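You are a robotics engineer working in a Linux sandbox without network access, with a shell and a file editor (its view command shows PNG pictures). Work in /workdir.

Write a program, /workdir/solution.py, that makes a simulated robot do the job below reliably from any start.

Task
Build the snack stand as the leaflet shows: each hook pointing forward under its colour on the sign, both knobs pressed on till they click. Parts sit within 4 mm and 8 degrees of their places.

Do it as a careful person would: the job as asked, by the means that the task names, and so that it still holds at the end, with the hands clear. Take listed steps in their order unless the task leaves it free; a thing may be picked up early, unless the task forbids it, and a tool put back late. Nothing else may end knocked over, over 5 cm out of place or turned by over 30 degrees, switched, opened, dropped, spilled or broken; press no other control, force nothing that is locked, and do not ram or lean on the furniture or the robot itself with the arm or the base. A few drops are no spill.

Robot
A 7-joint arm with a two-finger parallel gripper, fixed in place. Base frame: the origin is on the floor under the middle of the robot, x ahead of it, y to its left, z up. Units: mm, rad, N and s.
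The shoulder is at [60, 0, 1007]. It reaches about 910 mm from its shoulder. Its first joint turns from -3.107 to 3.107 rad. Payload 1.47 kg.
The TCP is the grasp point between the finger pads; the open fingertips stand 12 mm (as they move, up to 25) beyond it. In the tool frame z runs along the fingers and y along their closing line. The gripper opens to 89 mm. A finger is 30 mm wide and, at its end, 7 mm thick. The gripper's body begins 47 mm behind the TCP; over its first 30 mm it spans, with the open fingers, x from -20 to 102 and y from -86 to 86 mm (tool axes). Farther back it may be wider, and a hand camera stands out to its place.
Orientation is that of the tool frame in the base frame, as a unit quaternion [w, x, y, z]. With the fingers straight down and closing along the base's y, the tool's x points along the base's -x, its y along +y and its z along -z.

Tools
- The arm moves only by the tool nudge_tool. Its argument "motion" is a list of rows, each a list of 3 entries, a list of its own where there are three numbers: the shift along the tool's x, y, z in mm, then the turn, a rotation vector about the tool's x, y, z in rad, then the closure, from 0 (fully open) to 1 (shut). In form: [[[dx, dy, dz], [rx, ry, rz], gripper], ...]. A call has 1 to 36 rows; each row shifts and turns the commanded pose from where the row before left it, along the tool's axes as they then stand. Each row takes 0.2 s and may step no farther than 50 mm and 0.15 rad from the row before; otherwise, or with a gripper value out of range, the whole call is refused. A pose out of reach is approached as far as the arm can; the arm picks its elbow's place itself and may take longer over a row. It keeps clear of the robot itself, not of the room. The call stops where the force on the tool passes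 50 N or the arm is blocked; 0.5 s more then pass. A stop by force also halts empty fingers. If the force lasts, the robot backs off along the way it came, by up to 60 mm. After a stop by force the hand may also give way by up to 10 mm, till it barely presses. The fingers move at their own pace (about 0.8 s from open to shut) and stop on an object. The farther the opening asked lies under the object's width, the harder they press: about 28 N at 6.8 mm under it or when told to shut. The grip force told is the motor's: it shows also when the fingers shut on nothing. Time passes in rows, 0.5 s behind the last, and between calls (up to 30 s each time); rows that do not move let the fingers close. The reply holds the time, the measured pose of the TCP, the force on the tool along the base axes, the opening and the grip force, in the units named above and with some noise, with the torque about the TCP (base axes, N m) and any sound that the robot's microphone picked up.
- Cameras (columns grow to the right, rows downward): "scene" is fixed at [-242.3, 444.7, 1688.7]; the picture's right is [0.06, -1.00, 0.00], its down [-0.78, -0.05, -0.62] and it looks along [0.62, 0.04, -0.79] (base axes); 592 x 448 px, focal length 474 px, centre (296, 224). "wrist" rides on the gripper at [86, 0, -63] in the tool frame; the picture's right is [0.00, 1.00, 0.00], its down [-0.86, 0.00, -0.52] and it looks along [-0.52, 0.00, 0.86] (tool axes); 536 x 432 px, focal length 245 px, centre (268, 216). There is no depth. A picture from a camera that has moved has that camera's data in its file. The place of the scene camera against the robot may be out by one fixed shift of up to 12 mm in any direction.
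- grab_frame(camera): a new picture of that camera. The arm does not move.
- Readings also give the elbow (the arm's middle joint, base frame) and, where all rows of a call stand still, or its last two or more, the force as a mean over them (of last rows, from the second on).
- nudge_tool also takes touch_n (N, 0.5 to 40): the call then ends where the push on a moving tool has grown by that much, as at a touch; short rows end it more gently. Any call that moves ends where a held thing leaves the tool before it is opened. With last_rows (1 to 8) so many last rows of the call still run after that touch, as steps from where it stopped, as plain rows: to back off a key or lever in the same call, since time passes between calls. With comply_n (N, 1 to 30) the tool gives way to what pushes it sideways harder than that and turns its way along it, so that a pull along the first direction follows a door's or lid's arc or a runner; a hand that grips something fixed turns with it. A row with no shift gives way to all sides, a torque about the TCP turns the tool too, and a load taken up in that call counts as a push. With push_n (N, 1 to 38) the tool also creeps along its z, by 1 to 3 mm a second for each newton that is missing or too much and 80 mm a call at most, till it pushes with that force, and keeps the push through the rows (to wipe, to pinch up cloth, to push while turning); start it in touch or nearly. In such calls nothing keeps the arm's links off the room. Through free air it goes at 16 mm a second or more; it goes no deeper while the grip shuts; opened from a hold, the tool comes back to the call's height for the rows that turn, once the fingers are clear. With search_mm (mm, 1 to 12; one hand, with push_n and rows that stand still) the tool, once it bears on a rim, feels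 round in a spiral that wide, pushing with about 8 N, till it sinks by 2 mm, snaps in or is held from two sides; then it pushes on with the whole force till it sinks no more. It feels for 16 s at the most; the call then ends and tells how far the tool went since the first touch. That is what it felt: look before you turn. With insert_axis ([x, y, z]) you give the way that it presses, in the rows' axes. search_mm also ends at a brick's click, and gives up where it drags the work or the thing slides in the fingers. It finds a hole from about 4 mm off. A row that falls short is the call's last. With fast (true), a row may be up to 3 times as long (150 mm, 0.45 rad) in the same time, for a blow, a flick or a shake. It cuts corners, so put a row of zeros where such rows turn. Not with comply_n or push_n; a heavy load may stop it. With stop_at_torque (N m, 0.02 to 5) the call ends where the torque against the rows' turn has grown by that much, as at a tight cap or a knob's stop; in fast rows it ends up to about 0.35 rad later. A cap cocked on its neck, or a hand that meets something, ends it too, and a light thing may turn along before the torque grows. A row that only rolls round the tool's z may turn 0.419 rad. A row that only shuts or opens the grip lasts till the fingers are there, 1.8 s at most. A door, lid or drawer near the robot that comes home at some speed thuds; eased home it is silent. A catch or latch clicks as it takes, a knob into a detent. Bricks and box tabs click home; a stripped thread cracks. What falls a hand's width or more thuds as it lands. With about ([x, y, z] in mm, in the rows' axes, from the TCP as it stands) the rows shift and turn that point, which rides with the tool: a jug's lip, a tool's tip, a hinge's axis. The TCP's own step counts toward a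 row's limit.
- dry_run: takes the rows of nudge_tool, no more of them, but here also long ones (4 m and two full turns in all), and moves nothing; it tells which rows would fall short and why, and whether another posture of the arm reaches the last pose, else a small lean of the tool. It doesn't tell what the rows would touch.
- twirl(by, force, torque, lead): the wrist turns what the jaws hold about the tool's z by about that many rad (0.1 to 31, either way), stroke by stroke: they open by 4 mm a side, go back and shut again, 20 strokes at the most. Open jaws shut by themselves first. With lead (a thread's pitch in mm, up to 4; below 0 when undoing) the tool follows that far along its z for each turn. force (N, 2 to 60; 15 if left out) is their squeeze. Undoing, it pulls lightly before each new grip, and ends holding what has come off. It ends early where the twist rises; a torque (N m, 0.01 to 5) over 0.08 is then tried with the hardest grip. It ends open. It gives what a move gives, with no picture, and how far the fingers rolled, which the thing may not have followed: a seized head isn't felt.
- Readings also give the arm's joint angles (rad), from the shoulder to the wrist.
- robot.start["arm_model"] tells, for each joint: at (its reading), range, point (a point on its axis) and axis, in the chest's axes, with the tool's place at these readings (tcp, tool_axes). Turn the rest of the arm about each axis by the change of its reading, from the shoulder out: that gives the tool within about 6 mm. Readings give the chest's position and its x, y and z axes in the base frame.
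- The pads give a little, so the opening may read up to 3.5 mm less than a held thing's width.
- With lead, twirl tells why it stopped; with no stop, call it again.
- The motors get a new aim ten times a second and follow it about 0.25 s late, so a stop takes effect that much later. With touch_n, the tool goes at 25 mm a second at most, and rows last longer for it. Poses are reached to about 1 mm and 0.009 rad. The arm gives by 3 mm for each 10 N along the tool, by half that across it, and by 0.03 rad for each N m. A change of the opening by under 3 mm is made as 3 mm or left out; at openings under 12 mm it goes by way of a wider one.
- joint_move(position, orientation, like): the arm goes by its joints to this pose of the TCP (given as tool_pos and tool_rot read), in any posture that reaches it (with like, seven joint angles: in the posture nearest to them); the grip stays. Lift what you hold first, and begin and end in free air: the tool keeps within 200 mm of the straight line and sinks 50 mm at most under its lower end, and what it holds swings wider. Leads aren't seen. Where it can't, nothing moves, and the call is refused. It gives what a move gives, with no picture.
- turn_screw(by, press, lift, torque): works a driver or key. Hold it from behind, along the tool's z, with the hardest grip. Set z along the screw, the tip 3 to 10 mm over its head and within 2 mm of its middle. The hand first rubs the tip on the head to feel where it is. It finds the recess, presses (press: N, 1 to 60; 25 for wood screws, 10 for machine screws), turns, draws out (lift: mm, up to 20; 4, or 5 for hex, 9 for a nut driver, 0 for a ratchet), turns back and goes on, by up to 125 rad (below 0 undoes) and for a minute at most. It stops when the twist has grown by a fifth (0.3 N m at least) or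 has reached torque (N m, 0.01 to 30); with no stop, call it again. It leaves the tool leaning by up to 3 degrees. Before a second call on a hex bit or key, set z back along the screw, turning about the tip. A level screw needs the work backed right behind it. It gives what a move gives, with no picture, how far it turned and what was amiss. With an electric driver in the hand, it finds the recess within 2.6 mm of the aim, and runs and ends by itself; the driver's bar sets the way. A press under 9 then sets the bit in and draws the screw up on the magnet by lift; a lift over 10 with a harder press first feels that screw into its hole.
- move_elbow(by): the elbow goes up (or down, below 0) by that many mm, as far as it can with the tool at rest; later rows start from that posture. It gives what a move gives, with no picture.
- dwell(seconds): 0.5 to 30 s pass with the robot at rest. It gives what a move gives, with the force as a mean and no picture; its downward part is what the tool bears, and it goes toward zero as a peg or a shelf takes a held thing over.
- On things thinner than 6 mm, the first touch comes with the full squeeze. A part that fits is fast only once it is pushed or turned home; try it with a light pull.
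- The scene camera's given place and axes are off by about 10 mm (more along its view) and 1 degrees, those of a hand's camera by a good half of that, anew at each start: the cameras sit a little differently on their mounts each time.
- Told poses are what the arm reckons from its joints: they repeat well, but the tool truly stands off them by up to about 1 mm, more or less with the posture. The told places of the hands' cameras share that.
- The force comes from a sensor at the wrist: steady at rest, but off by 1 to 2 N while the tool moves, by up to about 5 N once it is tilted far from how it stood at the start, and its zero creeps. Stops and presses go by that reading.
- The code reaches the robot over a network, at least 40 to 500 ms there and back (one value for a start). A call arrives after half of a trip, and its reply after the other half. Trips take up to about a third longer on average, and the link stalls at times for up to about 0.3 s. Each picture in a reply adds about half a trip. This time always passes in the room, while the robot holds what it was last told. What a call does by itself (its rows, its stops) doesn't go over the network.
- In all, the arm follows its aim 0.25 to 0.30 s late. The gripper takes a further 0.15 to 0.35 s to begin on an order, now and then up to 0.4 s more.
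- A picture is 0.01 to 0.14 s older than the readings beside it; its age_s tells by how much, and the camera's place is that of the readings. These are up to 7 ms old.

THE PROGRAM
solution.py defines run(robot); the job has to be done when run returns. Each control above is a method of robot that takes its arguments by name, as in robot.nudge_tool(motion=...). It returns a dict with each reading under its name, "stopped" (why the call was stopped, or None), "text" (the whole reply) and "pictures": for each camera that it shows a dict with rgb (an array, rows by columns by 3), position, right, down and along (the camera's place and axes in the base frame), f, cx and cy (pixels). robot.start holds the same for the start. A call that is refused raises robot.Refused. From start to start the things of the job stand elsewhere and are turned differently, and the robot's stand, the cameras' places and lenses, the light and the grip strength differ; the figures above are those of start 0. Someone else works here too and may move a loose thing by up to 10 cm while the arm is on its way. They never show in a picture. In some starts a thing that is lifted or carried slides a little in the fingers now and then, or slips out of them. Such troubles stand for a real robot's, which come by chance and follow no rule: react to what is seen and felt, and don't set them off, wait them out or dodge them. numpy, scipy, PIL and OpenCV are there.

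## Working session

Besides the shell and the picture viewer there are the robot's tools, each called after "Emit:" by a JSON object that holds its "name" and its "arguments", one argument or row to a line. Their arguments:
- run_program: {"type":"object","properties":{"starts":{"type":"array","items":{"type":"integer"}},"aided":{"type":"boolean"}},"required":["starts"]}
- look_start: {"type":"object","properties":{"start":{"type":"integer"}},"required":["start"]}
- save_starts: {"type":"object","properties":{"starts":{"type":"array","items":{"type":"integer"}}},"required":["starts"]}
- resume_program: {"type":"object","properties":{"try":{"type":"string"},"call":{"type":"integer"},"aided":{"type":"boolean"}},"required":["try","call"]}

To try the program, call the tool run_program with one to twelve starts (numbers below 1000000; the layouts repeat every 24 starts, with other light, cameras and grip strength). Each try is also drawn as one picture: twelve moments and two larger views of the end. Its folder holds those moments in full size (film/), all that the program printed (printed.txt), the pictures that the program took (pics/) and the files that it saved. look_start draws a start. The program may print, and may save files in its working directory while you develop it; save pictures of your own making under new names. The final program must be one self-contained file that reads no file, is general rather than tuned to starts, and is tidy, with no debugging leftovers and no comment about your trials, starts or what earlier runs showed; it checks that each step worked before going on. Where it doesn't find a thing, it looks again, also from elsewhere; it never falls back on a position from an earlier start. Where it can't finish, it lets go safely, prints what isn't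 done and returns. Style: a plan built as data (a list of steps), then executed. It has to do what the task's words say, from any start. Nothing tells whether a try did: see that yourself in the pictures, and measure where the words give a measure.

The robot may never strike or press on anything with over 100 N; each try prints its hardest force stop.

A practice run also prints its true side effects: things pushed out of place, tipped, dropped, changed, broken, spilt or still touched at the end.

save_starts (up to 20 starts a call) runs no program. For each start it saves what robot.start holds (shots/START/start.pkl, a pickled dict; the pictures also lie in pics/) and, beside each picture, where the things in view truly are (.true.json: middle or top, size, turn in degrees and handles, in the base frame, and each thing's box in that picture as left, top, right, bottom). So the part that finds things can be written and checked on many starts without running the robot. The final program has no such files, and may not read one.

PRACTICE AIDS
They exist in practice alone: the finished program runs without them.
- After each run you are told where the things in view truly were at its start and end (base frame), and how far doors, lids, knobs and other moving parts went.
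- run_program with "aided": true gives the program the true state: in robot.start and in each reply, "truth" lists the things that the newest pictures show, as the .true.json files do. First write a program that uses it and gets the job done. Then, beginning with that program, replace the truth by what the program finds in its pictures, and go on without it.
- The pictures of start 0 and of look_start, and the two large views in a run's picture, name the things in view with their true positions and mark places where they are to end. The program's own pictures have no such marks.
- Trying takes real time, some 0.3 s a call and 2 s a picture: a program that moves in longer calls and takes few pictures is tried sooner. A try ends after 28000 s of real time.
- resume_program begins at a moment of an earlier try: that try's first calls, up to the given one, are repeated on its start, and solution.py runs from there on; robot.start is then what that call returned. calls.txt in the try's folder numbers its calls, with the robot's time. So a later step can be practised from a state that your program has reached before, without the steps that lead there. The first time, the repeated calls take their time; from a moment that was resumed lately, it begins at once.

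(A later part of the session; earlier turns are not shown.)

```bash
cd /workdir; wc -l dev/*.py; cat dev/build.sh
```

```text
   22 dev/debug.py
    1 dev/env.py
  103 dev/exp1.py
   27 dev/exp2.py
   17 dev/mont.py
    2 dev/only_survey.py
   97 dev/p0_geom.py
  152 dev/p1_shape.py
  105 dev/p2_parts.py
  217 dev/p3_vision.py
   82 dev/p4_scan.py
  298 dev/p5_plan.py
   82 dev/p6_arm.py
  496 dev/p7_job.py
   44 dev/tools.py
   36 dev/trace.py
 1781 total
#!/bin/bash
# build.sh [extra files]: dev build with tracing;  build.sh final: the plain program
cd /workdir/dev
if [ "$1" = final ]; then cat p[0-9]_*.py > ../solution.py; else cat p[0-9]_*.py debug.py trace.py "$@" > ../solution.py; fi
python3 -c "exec(open('../solution.py').read())"
```

```bash
cd /workdir/dev; cat p0_geom.py p1_shape.py p2_parts.py
```

```text
"""Builds the snack stand: posts, rail, hooks, sign and knobs, in the leaflet's order.

Things are found by fitting the edges of their models to the pictures. Grips, routes and
viewpoints are chosen against the same models. Units are mm, rad and N; poses are 4 x 4 matrices.
"""

import copy
import itertools
import math
from dataclasses import dataclass, field
from functools import cache, cached_property, reduce
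from typing import Callable

import cv2
import numpy as np
from scipy.spatial.transform import Rotation

# ---------------------------------------------------------------- geometry

X, Y, UP = np.eye(3)
FINGERS_DOWN = np.diag([1.0, -1.0, -1.0])


def norm(v):
    return np.linalg.norm(v, axis=-1)


def dot(a, b):
    return (a * b).sum(-1)


def unit(v):
    return np.asarray(v, float) / np.maximum(norm(v), 1e-12)[..., None]


def wrap(angle):
    return (angle + math.pi) % math.tau - math.pi


def around(count):
    """So many angles, evenly spread over a full turn."""
    return np.arange(count) * math.tau / count


def turn(vector):
    return Rotation.from_rotvec(vector).as_matrix()


def rotvec(matrix):
    return Rotation.from_matrix(matrix[..., :3, :3]).as_rotvec()


def frame(origin=(0, 0, 0), axes=None):
    pose = np.eye(4)
    pose[:3, 3] = origin
    if axes is not None:
        pose[:3, :3] = axes
    return pose


def spin(angle, axis=UP):
    return frame(axes=turn(axis * angle))


inverse = np.linalg.inv


def apply(pose, points):
    return np.asarray(points, float) @ pose[:3, :3].T + pose[:3, 3]


def shifted(pose, by):
    moved = np.array(pose)
    moved[..., :3, 3] += by
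    return moved


def turned_about(pose, point, angle):
    """A pose turned about the vertical through one of its points."""
    pivot = apply(pose, point)
    return frame(pivot) @ spin(angle) @ frame(-pivot) @ pose


def bearing_of(v):
    return math.atan2(v[1], v[0])


def swing(start, end):
    """The shortest turn from one direction to another, as a rotation vector."""
    hinge = np.cross(start, end)
    return (unit(hinge) if norm(hinge) > 1e-9 else X) * math.atan2(norm(hinge), dot(start, end))


def tool_axes(bearing, tilt=0.0):
    """Camera side towards the bearing, fingers swung that way from straight down by tilt."""
    return turn(UP * bearing) @ turn(-Y * tilt) @ FINGERS_DOWN


# ---------------------------------------------------------------- shapes

SKIN = 0.2


class Block:
    """A box between two corners."""

    def __init__(self, low, high):
        self.low, self.high = np.array(low, float), np.array(high, float)

    def corners(self):
        return np.array([np.where(k, self.high, self.low) for k in np.ndindex(2, 2, 2)])

    def prisms(self):
        return [(frame((self.low + self.high) / 2), [*(self.high - self.low) / 2, 0])]

    def outline(self, eye):
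        c = self.corners()
        return [c[[i, i + bit]] for i in range(8) for bit in (1, 2, 4) if not i & bit]

    def hides(self, points, eye):
        ray = eye - points
        ray[np.abs(ray) < 1e-9] = 1e-9
        a, b = (self.low + SKIN - points) / ray, (self.high - SKIN - points) / ray
        return np.maximum(np.minimum(a, b).max(1), 0) < np.minimum(np.maximum(a, b).min(1), 1)


class Turned:
    """A solid of revolution; the profile lists (height, radius) along the axis."""

    def __init__(self, base, profile, axis=UP, rims=None):
        self.base, self.axis, self.profile = np.array(base, float), unit(axis), profile
        self.rims = profile if rims is None else rims
        self.side = unit(np.cross(self.axis, [0.36, 0.8, 0.1]))
        self.spans = [(a, b) for a, b in zip(profile, profile[1:]) if b[0] > a[0]]

    def circle(self, height, radius, count=25):
        angle = np.linspace(0, math.tau, count)[:, None]
        across = np.cos(angle) * self.side + np.sin(angle) * np.cross(self.axis, self.side)
        return self.base + height * self.axis + radius * across

    def corners(self):
        return np.vstack([self.circle(h, r, 13) for h, r in self.profile])

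    def prisms(self):
        axes = turn(swing(UP, self.axis))
        return [(frame(self.base + self.axis * (h0 + h1) / 2, axes), [0, 0, (h1 - h0) / 2, max(r0, r1)])
                for (h0, r0), (h1, r1) in self.spans]

    def outline(self, eye):
        lines = [self.circle(h, r) for h, r in self.rims]
        height = (eye - self.base) @ self.axis
        out = eye - self.base - height * self.axis
        for (h0, r0), (h1, r1) in self.spans:
            cos = (r0 + (r1 - r0) * (height - h0) / (h1 - h0)) / max(norm(out), 1e-9)
            if abs(cos) < 1:
                for sin in (math.sqrt(1 - cos * cos), -math.sqrt(1 - cos * cos)):
                    way = cos * unit(out) + sin * np.cross(self.axis, unit(out))
                    lines.append(self.base + np.outer([h0, h1], self.axis) + np.outer([r0, r1], way))
        return lines

    def hides(self, points, eye):
        start, ray = points - self.base, eye - points
        h, rise = start @ self.axis, ray @ self.axis + 1e-9
        start, ray = start - np.outer(h, self.axis), ray - np.outer(rise, self.axis)
        hidden = np.zeros(len(points), bool)
        for (h0, r0), (h1, r1) in self.spans:
            slope = (r1 - r0) / (h1 - h0)
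            ta, tb = (h0 + SKIN - h) / rise, (h1 - SKIN - h) / rise
            t0, t1 = np.maximum(np.minimum(ta, tb), 0), np.minimum(np.maximum(ta, tb), 1)
            radius, growth = r0 - SKIN + slope * (h - h0), slope * rise
            a = dot(ray, ray) - growth ** 2 + 1e-12
            b = dot(start, ray) - radius * growth
            c = dot(start, start) - radius ** 2
            for t in (t0, t1, np.clip(-b / a, t0, t1)):
                hidden |= (t0 < t1) & (a * t * t + 2 * b * t + c < 0)
        return hidden


@dataclass
class Hull:
    """Boxes and cylinders to keep apart: their frames, and their half sizes with their radius."""
    frames: np.ndarray
    sizes: np.ndarray

    def __add__(self, other):
        return Hull(np.concatenate([self.frames, other.frames]), np.concatenate([self.sizes, other.sizes]))

    def at(self, pose):
        return Hull(pose @ self.frames, self.sizes)

    @cached_property
    def bounds(self):
        return self.sizes[:, :3] + self.sizes[:, 3:] * [1, 1, 0]

    def gaps(self, poses, other, far=20.0):
        """The gap to the other hull, up to far, when this one is carried to each of the poses."""
        frames = np.reshape(poses, (-1, 1, 4, 4)) @ self.frames
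        back = inverse(other.frames)[:, :3]
        local = (frames[..., 3] @ back.reshape(-1, 4).T).reshape(*frames.shape[:2], len(back), 3)
        rough = norm(np.maximum(np.abs(local) - other.bounds, 0)) - norm(self.bounds)[:, None]
        pose, own, its = np.nonzero(rough < far)
        a, b = frames[pose, own, :3].swapaxes(1, 2), other.frames[its, :3].swapaxes(1, 2)
        crosses = np.cross(a[:, :3, None], b[:, None, :3]).reshape(-1, 9, 3)
        ways = unit(np.concatenate([a[:, :3], b[:, :3], crosses + 1e-6], 1))
        room = np.abs(dot(ways, (a - b)[:, 3:]))
        for axes, size in ((a[:, :3], self.sizes[own]), (b[:, :3], other.sizes[its])):
            cos = np.abs(ways @ axes.swapaxes(1, 2))
            room -= dot(cos, size[:, None, :3]) + size[:, 3:] * np.sqrt(np.maximum(1 - cos[..., 2] ** 2, 0))
        gaps = np.full(len(frames), far)
        np.minimum.at(gaps, pose, room.max(1, initial=-np.inf))
        return gaps


class Shape:
    """Solids, marks (polylines) that show on their faces, and rough solids with no known edges."""

    def __init__(self, solids, marks=(), rough=()):
        self.solids, self.bulk = list(solids), [*solids, *rough]
        self.marks = [np.array(m, float) for m in marks]
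        self.corners = np.vstack([s.corners() for s in self.bulk])
        self.middle = (self.corners.min(0) + self.corners.max(0)) / 2
        self.radius = norm(self.corners - self.middle).max()
        self.hull = Hull(*map(np.array, zip(*(p for s in self.bulk for p in s.prisms()))))

    def outline(self, eye, pitch):
        """Points along the edges seen from the eye, pitch radians apart, with their tangents."""
        points, tangents = [np.zeros((0, 3))], [np.zeros((0, 3))]
        for line in [e for s in self.solids for e in s.outline(eye)] + self.marks:
            legs = np.diff(line, axis=0)
            sight = line[:-1] + legs / 2 - eye
            seen = norm(np.cross(legs, sight)) / dot(sight, sight)
            run = np.r_[0, np.cumsum(seen + 1e-9)]
            count = min(int(run[-1] / pitch + 0.3), 40)
            at = (np.arange(count) + 0.5) * run[-1] / max(count, 1)
            leg = np.searchsorted(run, at) - 1
            points.append(line[leg] + legs[leg] * ((at - run[leg]) / np.diff(run)[leg])[:, None])
            tangents.append(unit(legs[leg]))
        return np.vstack(points), np.vstack(tangents)

    def hides(self, points, eye):
        near = norm(np.cross(unit(points - eye), self.middle - eye)) < self.radius
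        if near.any():
            near[near] = np.any([solid.hides(points[near], eye) for solid in self.bulk], 0)
        return near


def ring(centre, radius):
    return Turned(centre, [(0, radius)]).circle(0, radius)


# ---------------------------------------------------------------- the kit
# The board's frame has its origin in the middle of its top, x to the right and y to the back.

BOARD_HALF, BOARD_THICKNESS = np.array([440.0, 160.0]), 9.0
PLATE_LOW, PLATE_HIGH = np.array([-144.7, -14.5, 0]), np.array([144.7, 129.3, 5])
STAND_Y, SOCKET_TOP = 100.0, 37.5
POST_LENGTH, POST_SHOULDER = 263.0, 160.0
RAIL_HEIGHT, SIGN_HEIGHT, KNOB_LENGTH = 22.0, 70.0, 28.0
HOOK_CROWN, HOOK_HEIGHT = 12.0, 30.0
SIDES, FIELDS = (-125.0, 125.0), (-78.0, 0.0, 78.0)

POSTS_KEPT = [(230, 110, 0), (320, 110, 0)]
HOOKS_KEPT = [(210, 20, 45), (290, 20, 45), (370, 20, 45)]
SIGN_KEPT = (-295, 60, 0)

POST_SEAT = 5.5
RAIL_SEAT = POST_SEAT + POST_SHOULDER
SIGN_SEAT = RAIL_SEAT + RAIL_HEIGHT
HOOK_SEAT = SIGN_SEAT + HOOK_CROWN
KNOB_SEAT = SIGN_SEAT + SIGN_HEIGHT


def field_border(x):
    return [(x + side * 35.7, -2.5, z) for side, z in ((-1, 21.5), (1, 21.5), (1, 66), (-1, 66), (-1, 21.5))]


def rectangle(low, high):
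    return [(a[0], b[1], 0) for a, b in ((low, low), (high, low), (high, high), (low, high), (low, low))]


def holders(y, gap, height):
    return [Block((x - 7, y + side * (gap + 2.5) - 2.5, 0), (x + 7, y + side * (gap + 2.5) + 2.5, height))
            for x in (-385, -205) for side in (-1, 1)]


def ground(points):
    """The height of the table, the board or the foot's plate at points of the board's frame."""
    flat = points[..., :2]
    on_plate = ((flat > PLATE_LOW[:2]) & (flat < PLATE_HIGH[:2])).all(-1)
    return np.where((np.abs(flat) < BOARD_HALF).all(-1), on_plate * PLATE_HIGH[2], -BOARD_THICKNESS)


SLABS = Shape([Block((*-BOARD_HALF, -BOARD_THICKNESS), (*BOARD_HALF, 0)), Block(PLATE_LOW, PLATE_HIGH)],
              rough=[Block((-700, -300, -40), (700, 500, -BOARD_THICKNESS))])
FIXTURES = Shape([Block((-440, 152, 0), (440, 160, 25)), Block((180, 16, 0), (400, 24, 33)),
                  *(Turned(at, [(0, 16), (30, 16)]) for at in POSTS_KEPT),
                  *(Turned((x, STAND_Y, 0), [(PLATE_HIGH[2], 14), (SOCKET_TOP, 14)]) for x in SIDES),
                  *holders(-70, 5, 10), *holders(60, 3, 30)],
                 rough=[Block((-700, 330, 0), (700, 500, 600))])
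BOARD = Shape(SLABS.solids + FIXTURES.solids,
              [ring((x, STAND_Y, SOCKET_TOP), r) for x in SIDES for r in (8.3, 10.1)])
BOARD_PLAN = Shape([], [rectangle(-BOARD_HALF, (440, 152)), *[rectangle(PLATE_LOW, PLATE_HIGH)] * 2],
                   [Block((*-BOARD_HALF, -BOARD_THICKNESS), (*BOARD_HALF, -1))])
LEAFLET = Shape([Block((-205, 0, 0), (205, 2, 297))], rough=[Block((-208, -3, 0), (208, 60, 300))])
LEAFLET_AT = frame((-345, 171, -1), turn(-X * 0.517))

POST = Shape([Turned((0, 0, 0), [(0, 7.8), (POST_SHOULDER, 7.8), (POST_SHOULDER, 3.9), (257, 3.9),
                                 (POST_LENGTH, 1.4)],
                     rims=[(0, 7.8), (POST_SHOULDER, 7.8), (POST_LENGTH, 1.4)])])
RAIL = Shape([Block((-117, -4.2, 0), (117, 4.2, RAIL_HEIGHT)),
              *(Turned((x, 0, 0), [(0, 9), (RAIL_HEIGHT, 9)]) for x in SIDES)],
             [ring((x, 0, z), 4.2) for x in SIDES for z in (0, RAIL_HEIGHT)])
HOOK = Shape([Block((-10.8, -9.6, -HOOK_CROWN), (10.8, 9.6, 0)),
              Block((-10.8, -9.6, -HOOK_HEIGHT), (10.8, -5, -1)),
              Block((-10.8, 5, -HOOK_HEIGHT), (10.8, 9.6, -1)),
              Turned((0, -9.6, -20.4), [(0, 1.3), (78, 1.3)], -Y, []),
              Turned((0, -87.6, -20.4), [(0, 1.3), (13.4, 1.3)], (0, -12, 6), [(13.4, 1.3)])])
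SIGN = Shape([Block((-117, -2.4, 20.5), (117, 2.4, 69.5)),
              *(Turned((x, 0, 0), [(0, 9.3), (SIGN_HEIGHT, 9.3)]) for x in SIDES)],
             [*(ring((x, 0, z), 4.6) for x in SIDES for z in (0, SIGN_HEIGHT)), *map(field_border, FIELDS)])
KNOB = Shape([Turned((0, 0, 0), [(0, 9), (9.5, 9), (13, 11.3), (22.7, 11.3), (KNOB_LENGTH, 6.3)],
                     rims=[(0, 9), (22.7, 11.3), (KNOB_LENGTH, 6.3)])],
             [ring((0, 0, 0), 5)])

# ---------------------------------------------------------------- the hand, in the tool frame

FULL_OPENING = 88.8
HAND_BODY = [Block((-22, -50, -80), (22, 50, -46)), Block((-34, -50, -150), (34, 50, -80)),
             Block((-50, -19, -120), (-22, 19, -78)), Turned((0, 0, 0), [(-300, 55), (-150, 55)])]
HAND_CAMERA = [Block((74, -14, -92), (104, 14, -52)), Block((30, -6, -122), (76, 6, -78))]
FINGER = ((15, 7, 0, 9), (15, 13, 9, 40), (12, 24, 36, 55), (7, 48, 52, 100))


def finger_reach(opening):
    """How far the fingertips stand beyond the TCP."""
    return 25 - 13 * (opening / FULL_OPENING) ** 2


def fingers(narrow, wide):
    """Blocks round all that the fingers sweep between two openings."""
    blocks = []
    for (half_width, thickness, front, back), side in itertools.product(FINGER, (-1, 1)):
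        inner, outer = sorted((side * narrow / 2, side * (wide / 2 + thickness)))
        blocks.append(Block((-half_width, inner, finger_reach(wide) - back),
                            (half_width, outer, finger_reach(narrow) - front)))
    return blocks


@cache
def hand_hull(narrow, wide, back=0):
    """All that the hand sweeps between two openings, and as it draws back by so much."""
    camera = [Block(block.low - back * UP, block.high) for block in HAND_CAMERA]
    return Shape([], rough=HAND_BODY + camera + fingers(narrow, wide)).hull
```

```bash
cd /workdir/dev; cat p3_vision.py p4_scan.py
```

```text
# ---------------------------------------------------------------- seeing

def sample(image, pixels, order=cv2.INTER_LINEAR):
    return cv2.remap(image, np.asarray(pixels, np.float32), None, order, borderMode=cv2.BORDER_REPLICATE)


def slopes_of(image):
    return [cv2.Scharr(image, -1, *way, scale=1 / 32) for way in ((1, 0), (0, 1))]


def clearness_of(across, along, gain):
    """From 0 to 1: how surely a picture that changes so, across and along a line, has an edge there."""
    clear = np.maximum(across - 1.2 * along, 0) * gain
    return clear ** 2 / (clear ** 2 + 1)


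@dataclass(eq=False)
class Body:
    """A shape at a pose in the room or, when held, in the tool frame."""
    shape: Shape
    pose: np.ndarray
    held: bool = False

    def seen_in(self, view):
        return view.tool @ self.pose if self.held else self.pose

    @property
    def middle(self):
        return apply(self.pose, self.shape.middle)

    @property
    def hull(self):
        return self.shape.hull.at(self.pose)


@dataclass(eq=False)
class Mount:
    """How a camera truly sits, in the frame in which it is said to sit."""
    pose: np.ndarray = field(default_factory=frame)


class Camera:
    """A camera at some moment, with the tool's pose and opening at that moment."""

    def __init__(self, picture, mount, tool, opening):
        axes = np.array([picture[k] for k in ("right", "down", "along")], float).T
        self.told = frame(picture["position"], Rotation.from_matrix(axes).as_matrix())
        self.focal, self.centre = float(picture["f"]), np.array([picture["cx"], picture["cy"]]) - 0.5
        self.size = np.array(np.shape(picture["rgb"])[1::-1])
        self.mount, self.tool = mount, tool
        self.hand = Body(Shape([], rough=HAND_BODY + fingers(opening - 1, opening + 2)), frame(), True)

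    @property
    def pose(self):
        return self.told @ self.mount.pose

    @property
    def eye(self):
        return self.pose[:3, 3]

    def carried_to(self, tool):
        moved = copy.copy(self)
        moved.tool, moved.told = tool, tool @ inverse(self.tool) @ self.told
        return moved

    def project(self, points):
        local = apply(inverse(self.pose), points)
        return local[..., :2] / np.maximum(local[..., 2:], 1e-3) * self.focal + self.centre

    def on_level(self, pixels, height):
        flat = (pixels - self.centre) / self.focal
        rays = np.concatenate([flat, np.ones_like(flat[..., :1])], -1) @ self.pose[:3, :3].T
        return self.eye + rays * (height - self.eye[2]) / np.minimum(rays[..., 2:], -1e-3)

    def shows(self, points, others=()):
        """Which of the points lie in the picture, hidden neither by the hand nor by the others."""
        pixels = self.project(points)
        clear = ((pixels > 3) & (pixels < self.size - 4)).all(1)
        for body in [self.hand, *others]:
            into = inverse(body.seen_in(self))
            clear[clear] = ~body.shape.hides(apply(into, points[clear]), apply(into, self.eye))
        return clear


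class View(Camera):
    """A camera with its picture."""

    def __init__(self, picture, mount, tool, opening):
        super().__init__(picture, mount, tool, opening)
        self.rgb = np.asarray(picture["rgb"], np.float32)
        self.soft = cv2.GaussianBlur(self.rgb, (0, 0), 0.8)
        self.gain = 1 / (0.035 * cv2.GaussianBlur(self.rgb.mean(2), (0, 0), 5) + 1.2)
        self.slopes = slopes_of(self.soft)

    def edges(self, body, others=(), spacing=3.0):
        """The body's visible edge points: in the room, in the picture, and their normals there."""
        pose = body.seen_in(self)
        points, tangents = body.shape.outline(apply(inverse(pose), self.eye), spacing / self.focal)
        points, tangents = apply(pose, points), tangents @ pose[:3, :3].T
        clear = self.shows(points, [body, *(o for o in others if o is not body)])
        points, tangents = points[clear], tangents[clear]
        pixels = self.project(points)
        along = unit(self.project(points + 0.1 * tangents) - pixels)
        return points, pixels, along[:, ::-1] * [1, -1]

    def crossings(self, pixels, normals, reach):
        """Offsets along the normals at which the picture has edges, and their clearness."""
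        steps = np.arange(-reach - 1, reach + 2.0)
        lines = pixels[:, None] + steps[:, None] * normals[:, None]
        gx, gy = (sample(s, lines, cv2.INTER_CUBIC) for s in self.slopes)
        nx, ny = normals[:, 0, None, None], normals[:, 1, None, None]
        across, along = (np.sqrt((g ** 2).mean(2)) for g in (gx * nx + gy * ny, gx * ny - gy * nx))
        before, here, after = across[:, :-2], across[:, 1:-1], across[:, 2:]
        offsets = steps[1:-1] + np.clip((after - before) / (4 * here - 2 * (before + after) + 1e-9), -0.5, 0.5)
        clearness = clearness_of(here, along[:, 1:-1], sample(self.gain, pixels[:, None]))
        return offsets, (here >= before) * (here > after) * clearness

    def sensitivity(self, points, normals, pivot, axes):
        """Pixels moved along the normals for a shift along, and a turn about, the axes."""
        local = apply(inverse(self.pose), points)
        push = np.c_[normals, -dot(normals, local[:, :2]) / local[:, 2]] * (self.focal / local[:, 2:])
        push = push @ self.pose[:3, :3].T
        return np.c_[push @ axes, np.cross(points - pivot, push) @ axes]


class Freedom:
    """How far a body or a mount may be off: shifts (mm) and turns (rad) in axes at a pivot."""

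    def __init__(self, owner, shifts=(0, 0, 0), turns=(0, 0, 0), pivot=(0, 0, 0), axes=None):
        self.owner, self.start = owner, owner.pose
        self.hub = frame(apply(owner.pose, pivot), owner.pose[:3, :3] if axes is None else axes)
        spread = np.r_[shifts, turns].astype(float)
        self.spread = np.diag(spread)[:, spread > 0]

    def set(self, amounts):
        step = self.spread @ amounts
        self.owner.pose = self.hub @ frame(step[:3], turn(step[3:])) @ inverse(self.hub) @ self.start
        self.pivot = apply(self.hub, step[:3])

    def effect(self, view, body, points, normals):
        if self.owner is view.mount:
            base, sign = view.told, -1
        else:
            base, sign = view.tool if body.held else frame(), self.owner is body
        axes = base[:3, :3] @ self.hub[:3, :3]
        return sign * view.sensitivity(points, normals, apply(base, self.pivot), axes) @ self.spread


def agreement(moves, offsets, clearness, blur):
    return clearness * np.exp(-0.5 * ((offsets - moves[:, None]) / blur) ** 2)


def settle(slopes, offsets, clearness, known, step, blurs):
    """Robust least squares from a first step; gives the step and how well the edges then agree."""
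    for blur in blurs:
        votes = agreement(slopes @ step, offsets, clearness, blur)
        total = votes.sum(1) + 1e-9
        weighted = slopes.T * (total / (total + 0.5) / blur ** 2)
        step = np.linalg.solve(weighted @ slopes + np.eye(len(step)),
                               weighted @ ((votes * offsets).sum(1) / total) - known)
    score = agreement(slopes @ step, offsets, clearness, blurs[-1]).max(1).sum()
    return step, score - 0.5 * norm(known + step) ** 2


def promising_steps(slopes, offsets, clearness, reach, count):
    """The best of many trial steps, scored against widened edges."""
    blur = max(1.2, reach / 8)
    grid = np.arange(-reach - 1, reach + 2)
    table = np.stack([agreement(np.full(len(slopes), g), offsets, clearness, blur).max(1) for g in grid], 1)
    table[:, [0, -1]] = 0
    rows = np.arange(0, len(slopes), 1 + len(slopes) // 500)
    random = np.random.default_rng(0)
    steps = np.zeros((1, slopes.shape[1]))
    for width in (1.0, 0.4, 0.15):
        seeds = steps[random.integers(len(steps), size=1500)]
        steps = np.vstack([steps, seeds + width * random.normal(size=seeds.shape)])
        cells = np.clip(np.rint(steps @ slopes[rows].T).astype(int) + reach + 1, 0, len(grid) - 1)
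        steps = steps[np.argsort(0.5 * (steps ** 2).sum(1) - table[rows, cells].sum(1))[:40]]
    return steps[::len(steps) // count], blur


def fit(views, bodies, freedoms, others=(), reach=8):
    """Moves what is free until the bodies' edges lie on those of the pictures."""
    sizes = np.cumsum([f.spread.shape[1] for f in freedoms])
    amounts = np.zeros(sizes[-1])
    for span in (reach, 4, 3, 0):
        for freedom, part in zip(freedoms, np.split(amounts, sizes[:-1])):
            freedom.set(part)
        found = []
        for view in views if span else ():
            for body in bodies:
                points, pixels, normals = view.edges(body, [*bodies, *others])
                if len(points):
                    slopes = np.hstack([f.effect(view, body, points, normals) for f in freedoms])
                    found.append((slopes, *view.crossings(pixels, normals, span)))
        if not found:
            break
        slopes, offsets, clearness = (np.vstack(column) for column in zip(*found))
        steps, blurs = [0 * amounts], [1.2, 0.9, 0.8, 0.8]
        if span > 4:
            steps, blur = promising_steps(slopes, offsets, clearness, span, 5)
            blurs = np.geomspace(blur, 1.0, 6)
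        tries = [settle(slopes, offsets, clearness, amounts, step, blurs) for step in steps]
        amounts = amounts + max(tries, key=lambda t: t[1])[0]


def support(views, body, others=()):
    """The share of a body's visible edges that the pictures bear out, and the count of points."""
    marks = [np.zeros(0)]
    for view in views:
        points, pixels, normals = view.edges(body, others)
        if len(points):
            marks.append(agreement(np.zeros(len(points)), *view.crossings(pixels, normals, 2), 0.8).max(1))
    marks = np.concatenate(marks)
    return marks.sum() / (len(marks) + 5), len(marks)


# ---------------------------------------------------------------- searching pictures

DIRECTIONS, LAYER, UNSEEN = 8, 6.0, 0.15


def unexplained(view, known, height):
    """A mask of the picture: 1 where a level shows, away from the edges of the known bodies."""
    grid = np.dstack(np.meshgrid(*(np.arange(1.5, n, 4) for n in view.size)))
    free = view.shows(view.on_level(grid, height).reshape(-1, 3), known).reshape(grid.shape[:2])
    mask = cv2.resize(free.astype(np.float32), tuple(view.size), interpolation=cv2.INTER_NEAREST)
    for body in known:
        _, pixels, normals = view.edges(body, known)
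        dashes = pixels[:, None] + normals[:, None, ::-1] * [[4, -4], [-4, 4]]
        cv2.polylines(mask, list(np.rint(dashes).astype(np.int32)), False, 0, 3)
    return mask


def edge_sheet(views, masks, points, pool):
    """How clearly each of a grid of points lies on an edge, for each direction of the edge's normal."""
    total, weight = 0.1 * UNSEEN, 0.1
    widen = np.ones((pool | 1, pool | 1), np.uint8)
    for view, mask in zip(views, masks):
        pixels = view.project(points)
        gx, gy = slopes_of(sample(view.soft, pixels))
        xx, xy, yy = (cv2.transform(a * b, np.full((1, 3), 1 / 3)) for a, b in ((gx, gx), (gx, gy), (gy, gy)))
        gain, seen = sample(view.gain, pixels), sample(mask, pixels)
        layers = []
        for k in range(DIRECTIONS):
            cos, sin = math.cos(k * math.pi / DIRECTIONS), math.sin(k * math.pi / DIRECTIONS)
            power = xx * cos ** 2 + xy * (2 * cos * sin) + yy * sin ** 2
            across, along = np.sqrt(np.abs(power)), np.sqrt(np.abs(xx + yy - power))
            line = np.zeros((3, 3), np.uint8)
            line[1 + round(sin), 1 + round(cos)] = line[1 - round(sin), 1 - round(cos)] = 1
            ridge = (across >= cv2.dilate(across, line)) * clearness_of(across, along, gain) * seen
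            layers.append(cv2.dilate(ridge, widen)[::pool, ::pool])
        total, weight = total + np.array(layers), weight + cv2.dilate(seen, widen)[::pool, ::pool]
    return total / weight


def plan_view(shape, rest, spacing, most=80):
    """Edge points and their tangents, of a shape that lies in a rest pose and is seen from above."""
    eye = apply(inverse(rest), 1e4 * UP)
    points, tangents = shape.outline(eye, spacing / 1e4)
    seen = np.nonzero(~shape.hides(points, eye))[0]
    seen = seen[np.linspace(0, len(seen) - 1, min(most, len(seen))).astype(int)]
    return apply(rest, points[seen]), tangents[seen] @ rest[:3, :3].T


def scan(views, known, shape, rests, base, area, cell, pool=2, relief=ground, count=3):
    """The likeliest poses, with their scores, of a shape that rests within an area of the base frame."""
    step = cell * pool
    rim = math.ceil(shape.radius / step) + 1
    low, high = np.array(area, float)
    columns, rows = ((high - low) // step + 1).astype(int)
    grid = np.dstack(np.meshgrid(*(np.arange(-rim * pool, (n + rim) * pool) * cell for n in (columns, rows)), 0.0))
    grid[..., :2] += low
    grid[..., 2] = relief(grid)
    masks = [unexplained(view, known, base[2, 3] + 8) for view in views]
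    sheets, found = {}, []
    for rest in rests:
        points, tangents = plan_view(shape, rest, cell)
        layers = np.rint(points[:, 2] / LAYER).astype(int)
        for layer in set(layers) - set(sheets):
            sheets[layer] = edge_sheet(views, masks, apply(base, grid + layer * LAYER * UP), pool)
        best, best_yaw = np.zeros((2, rows, columns), np.float32)
        for yaw in around(max(24, round(4 * shape.radius / step))):
            cells = np.rint(apply(spin(yaw), points)[:, :2] / step).astype(int) + rim
            normals = np.arctan2(tangents[:, 1], tangents[:, 0]) + yaw + math.pi / 2
            ways = np.rint(normals / math.pi * DIRECTIONS).astype(int) % DIRECTIONS
            score = np.zeros_like(best)
            for layer, way, (x, y) in zip(layers, ways, cells):
                score += sheets[layer][way, y:y + rows, x:x + columns]
            best_yaw[score > best] = yaw
            best = np.maximum(best, score)
        for _ in range(count):
            y, x = np.unravel_index(best.argmax(), best.shape)
            place = frame(grid[(y + rim) * pool, (x + rim) * pool]) @ spin(best_yaw[y, x])
            found.append((best[y, x] / len(points), base @ place @ rest))
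            cv2.circle(best, (int(x), int(y)), round(max(16, shape.radius / 4) / step), 0, -1)
    return sorted(found, key=lambda f: -f[0])
```

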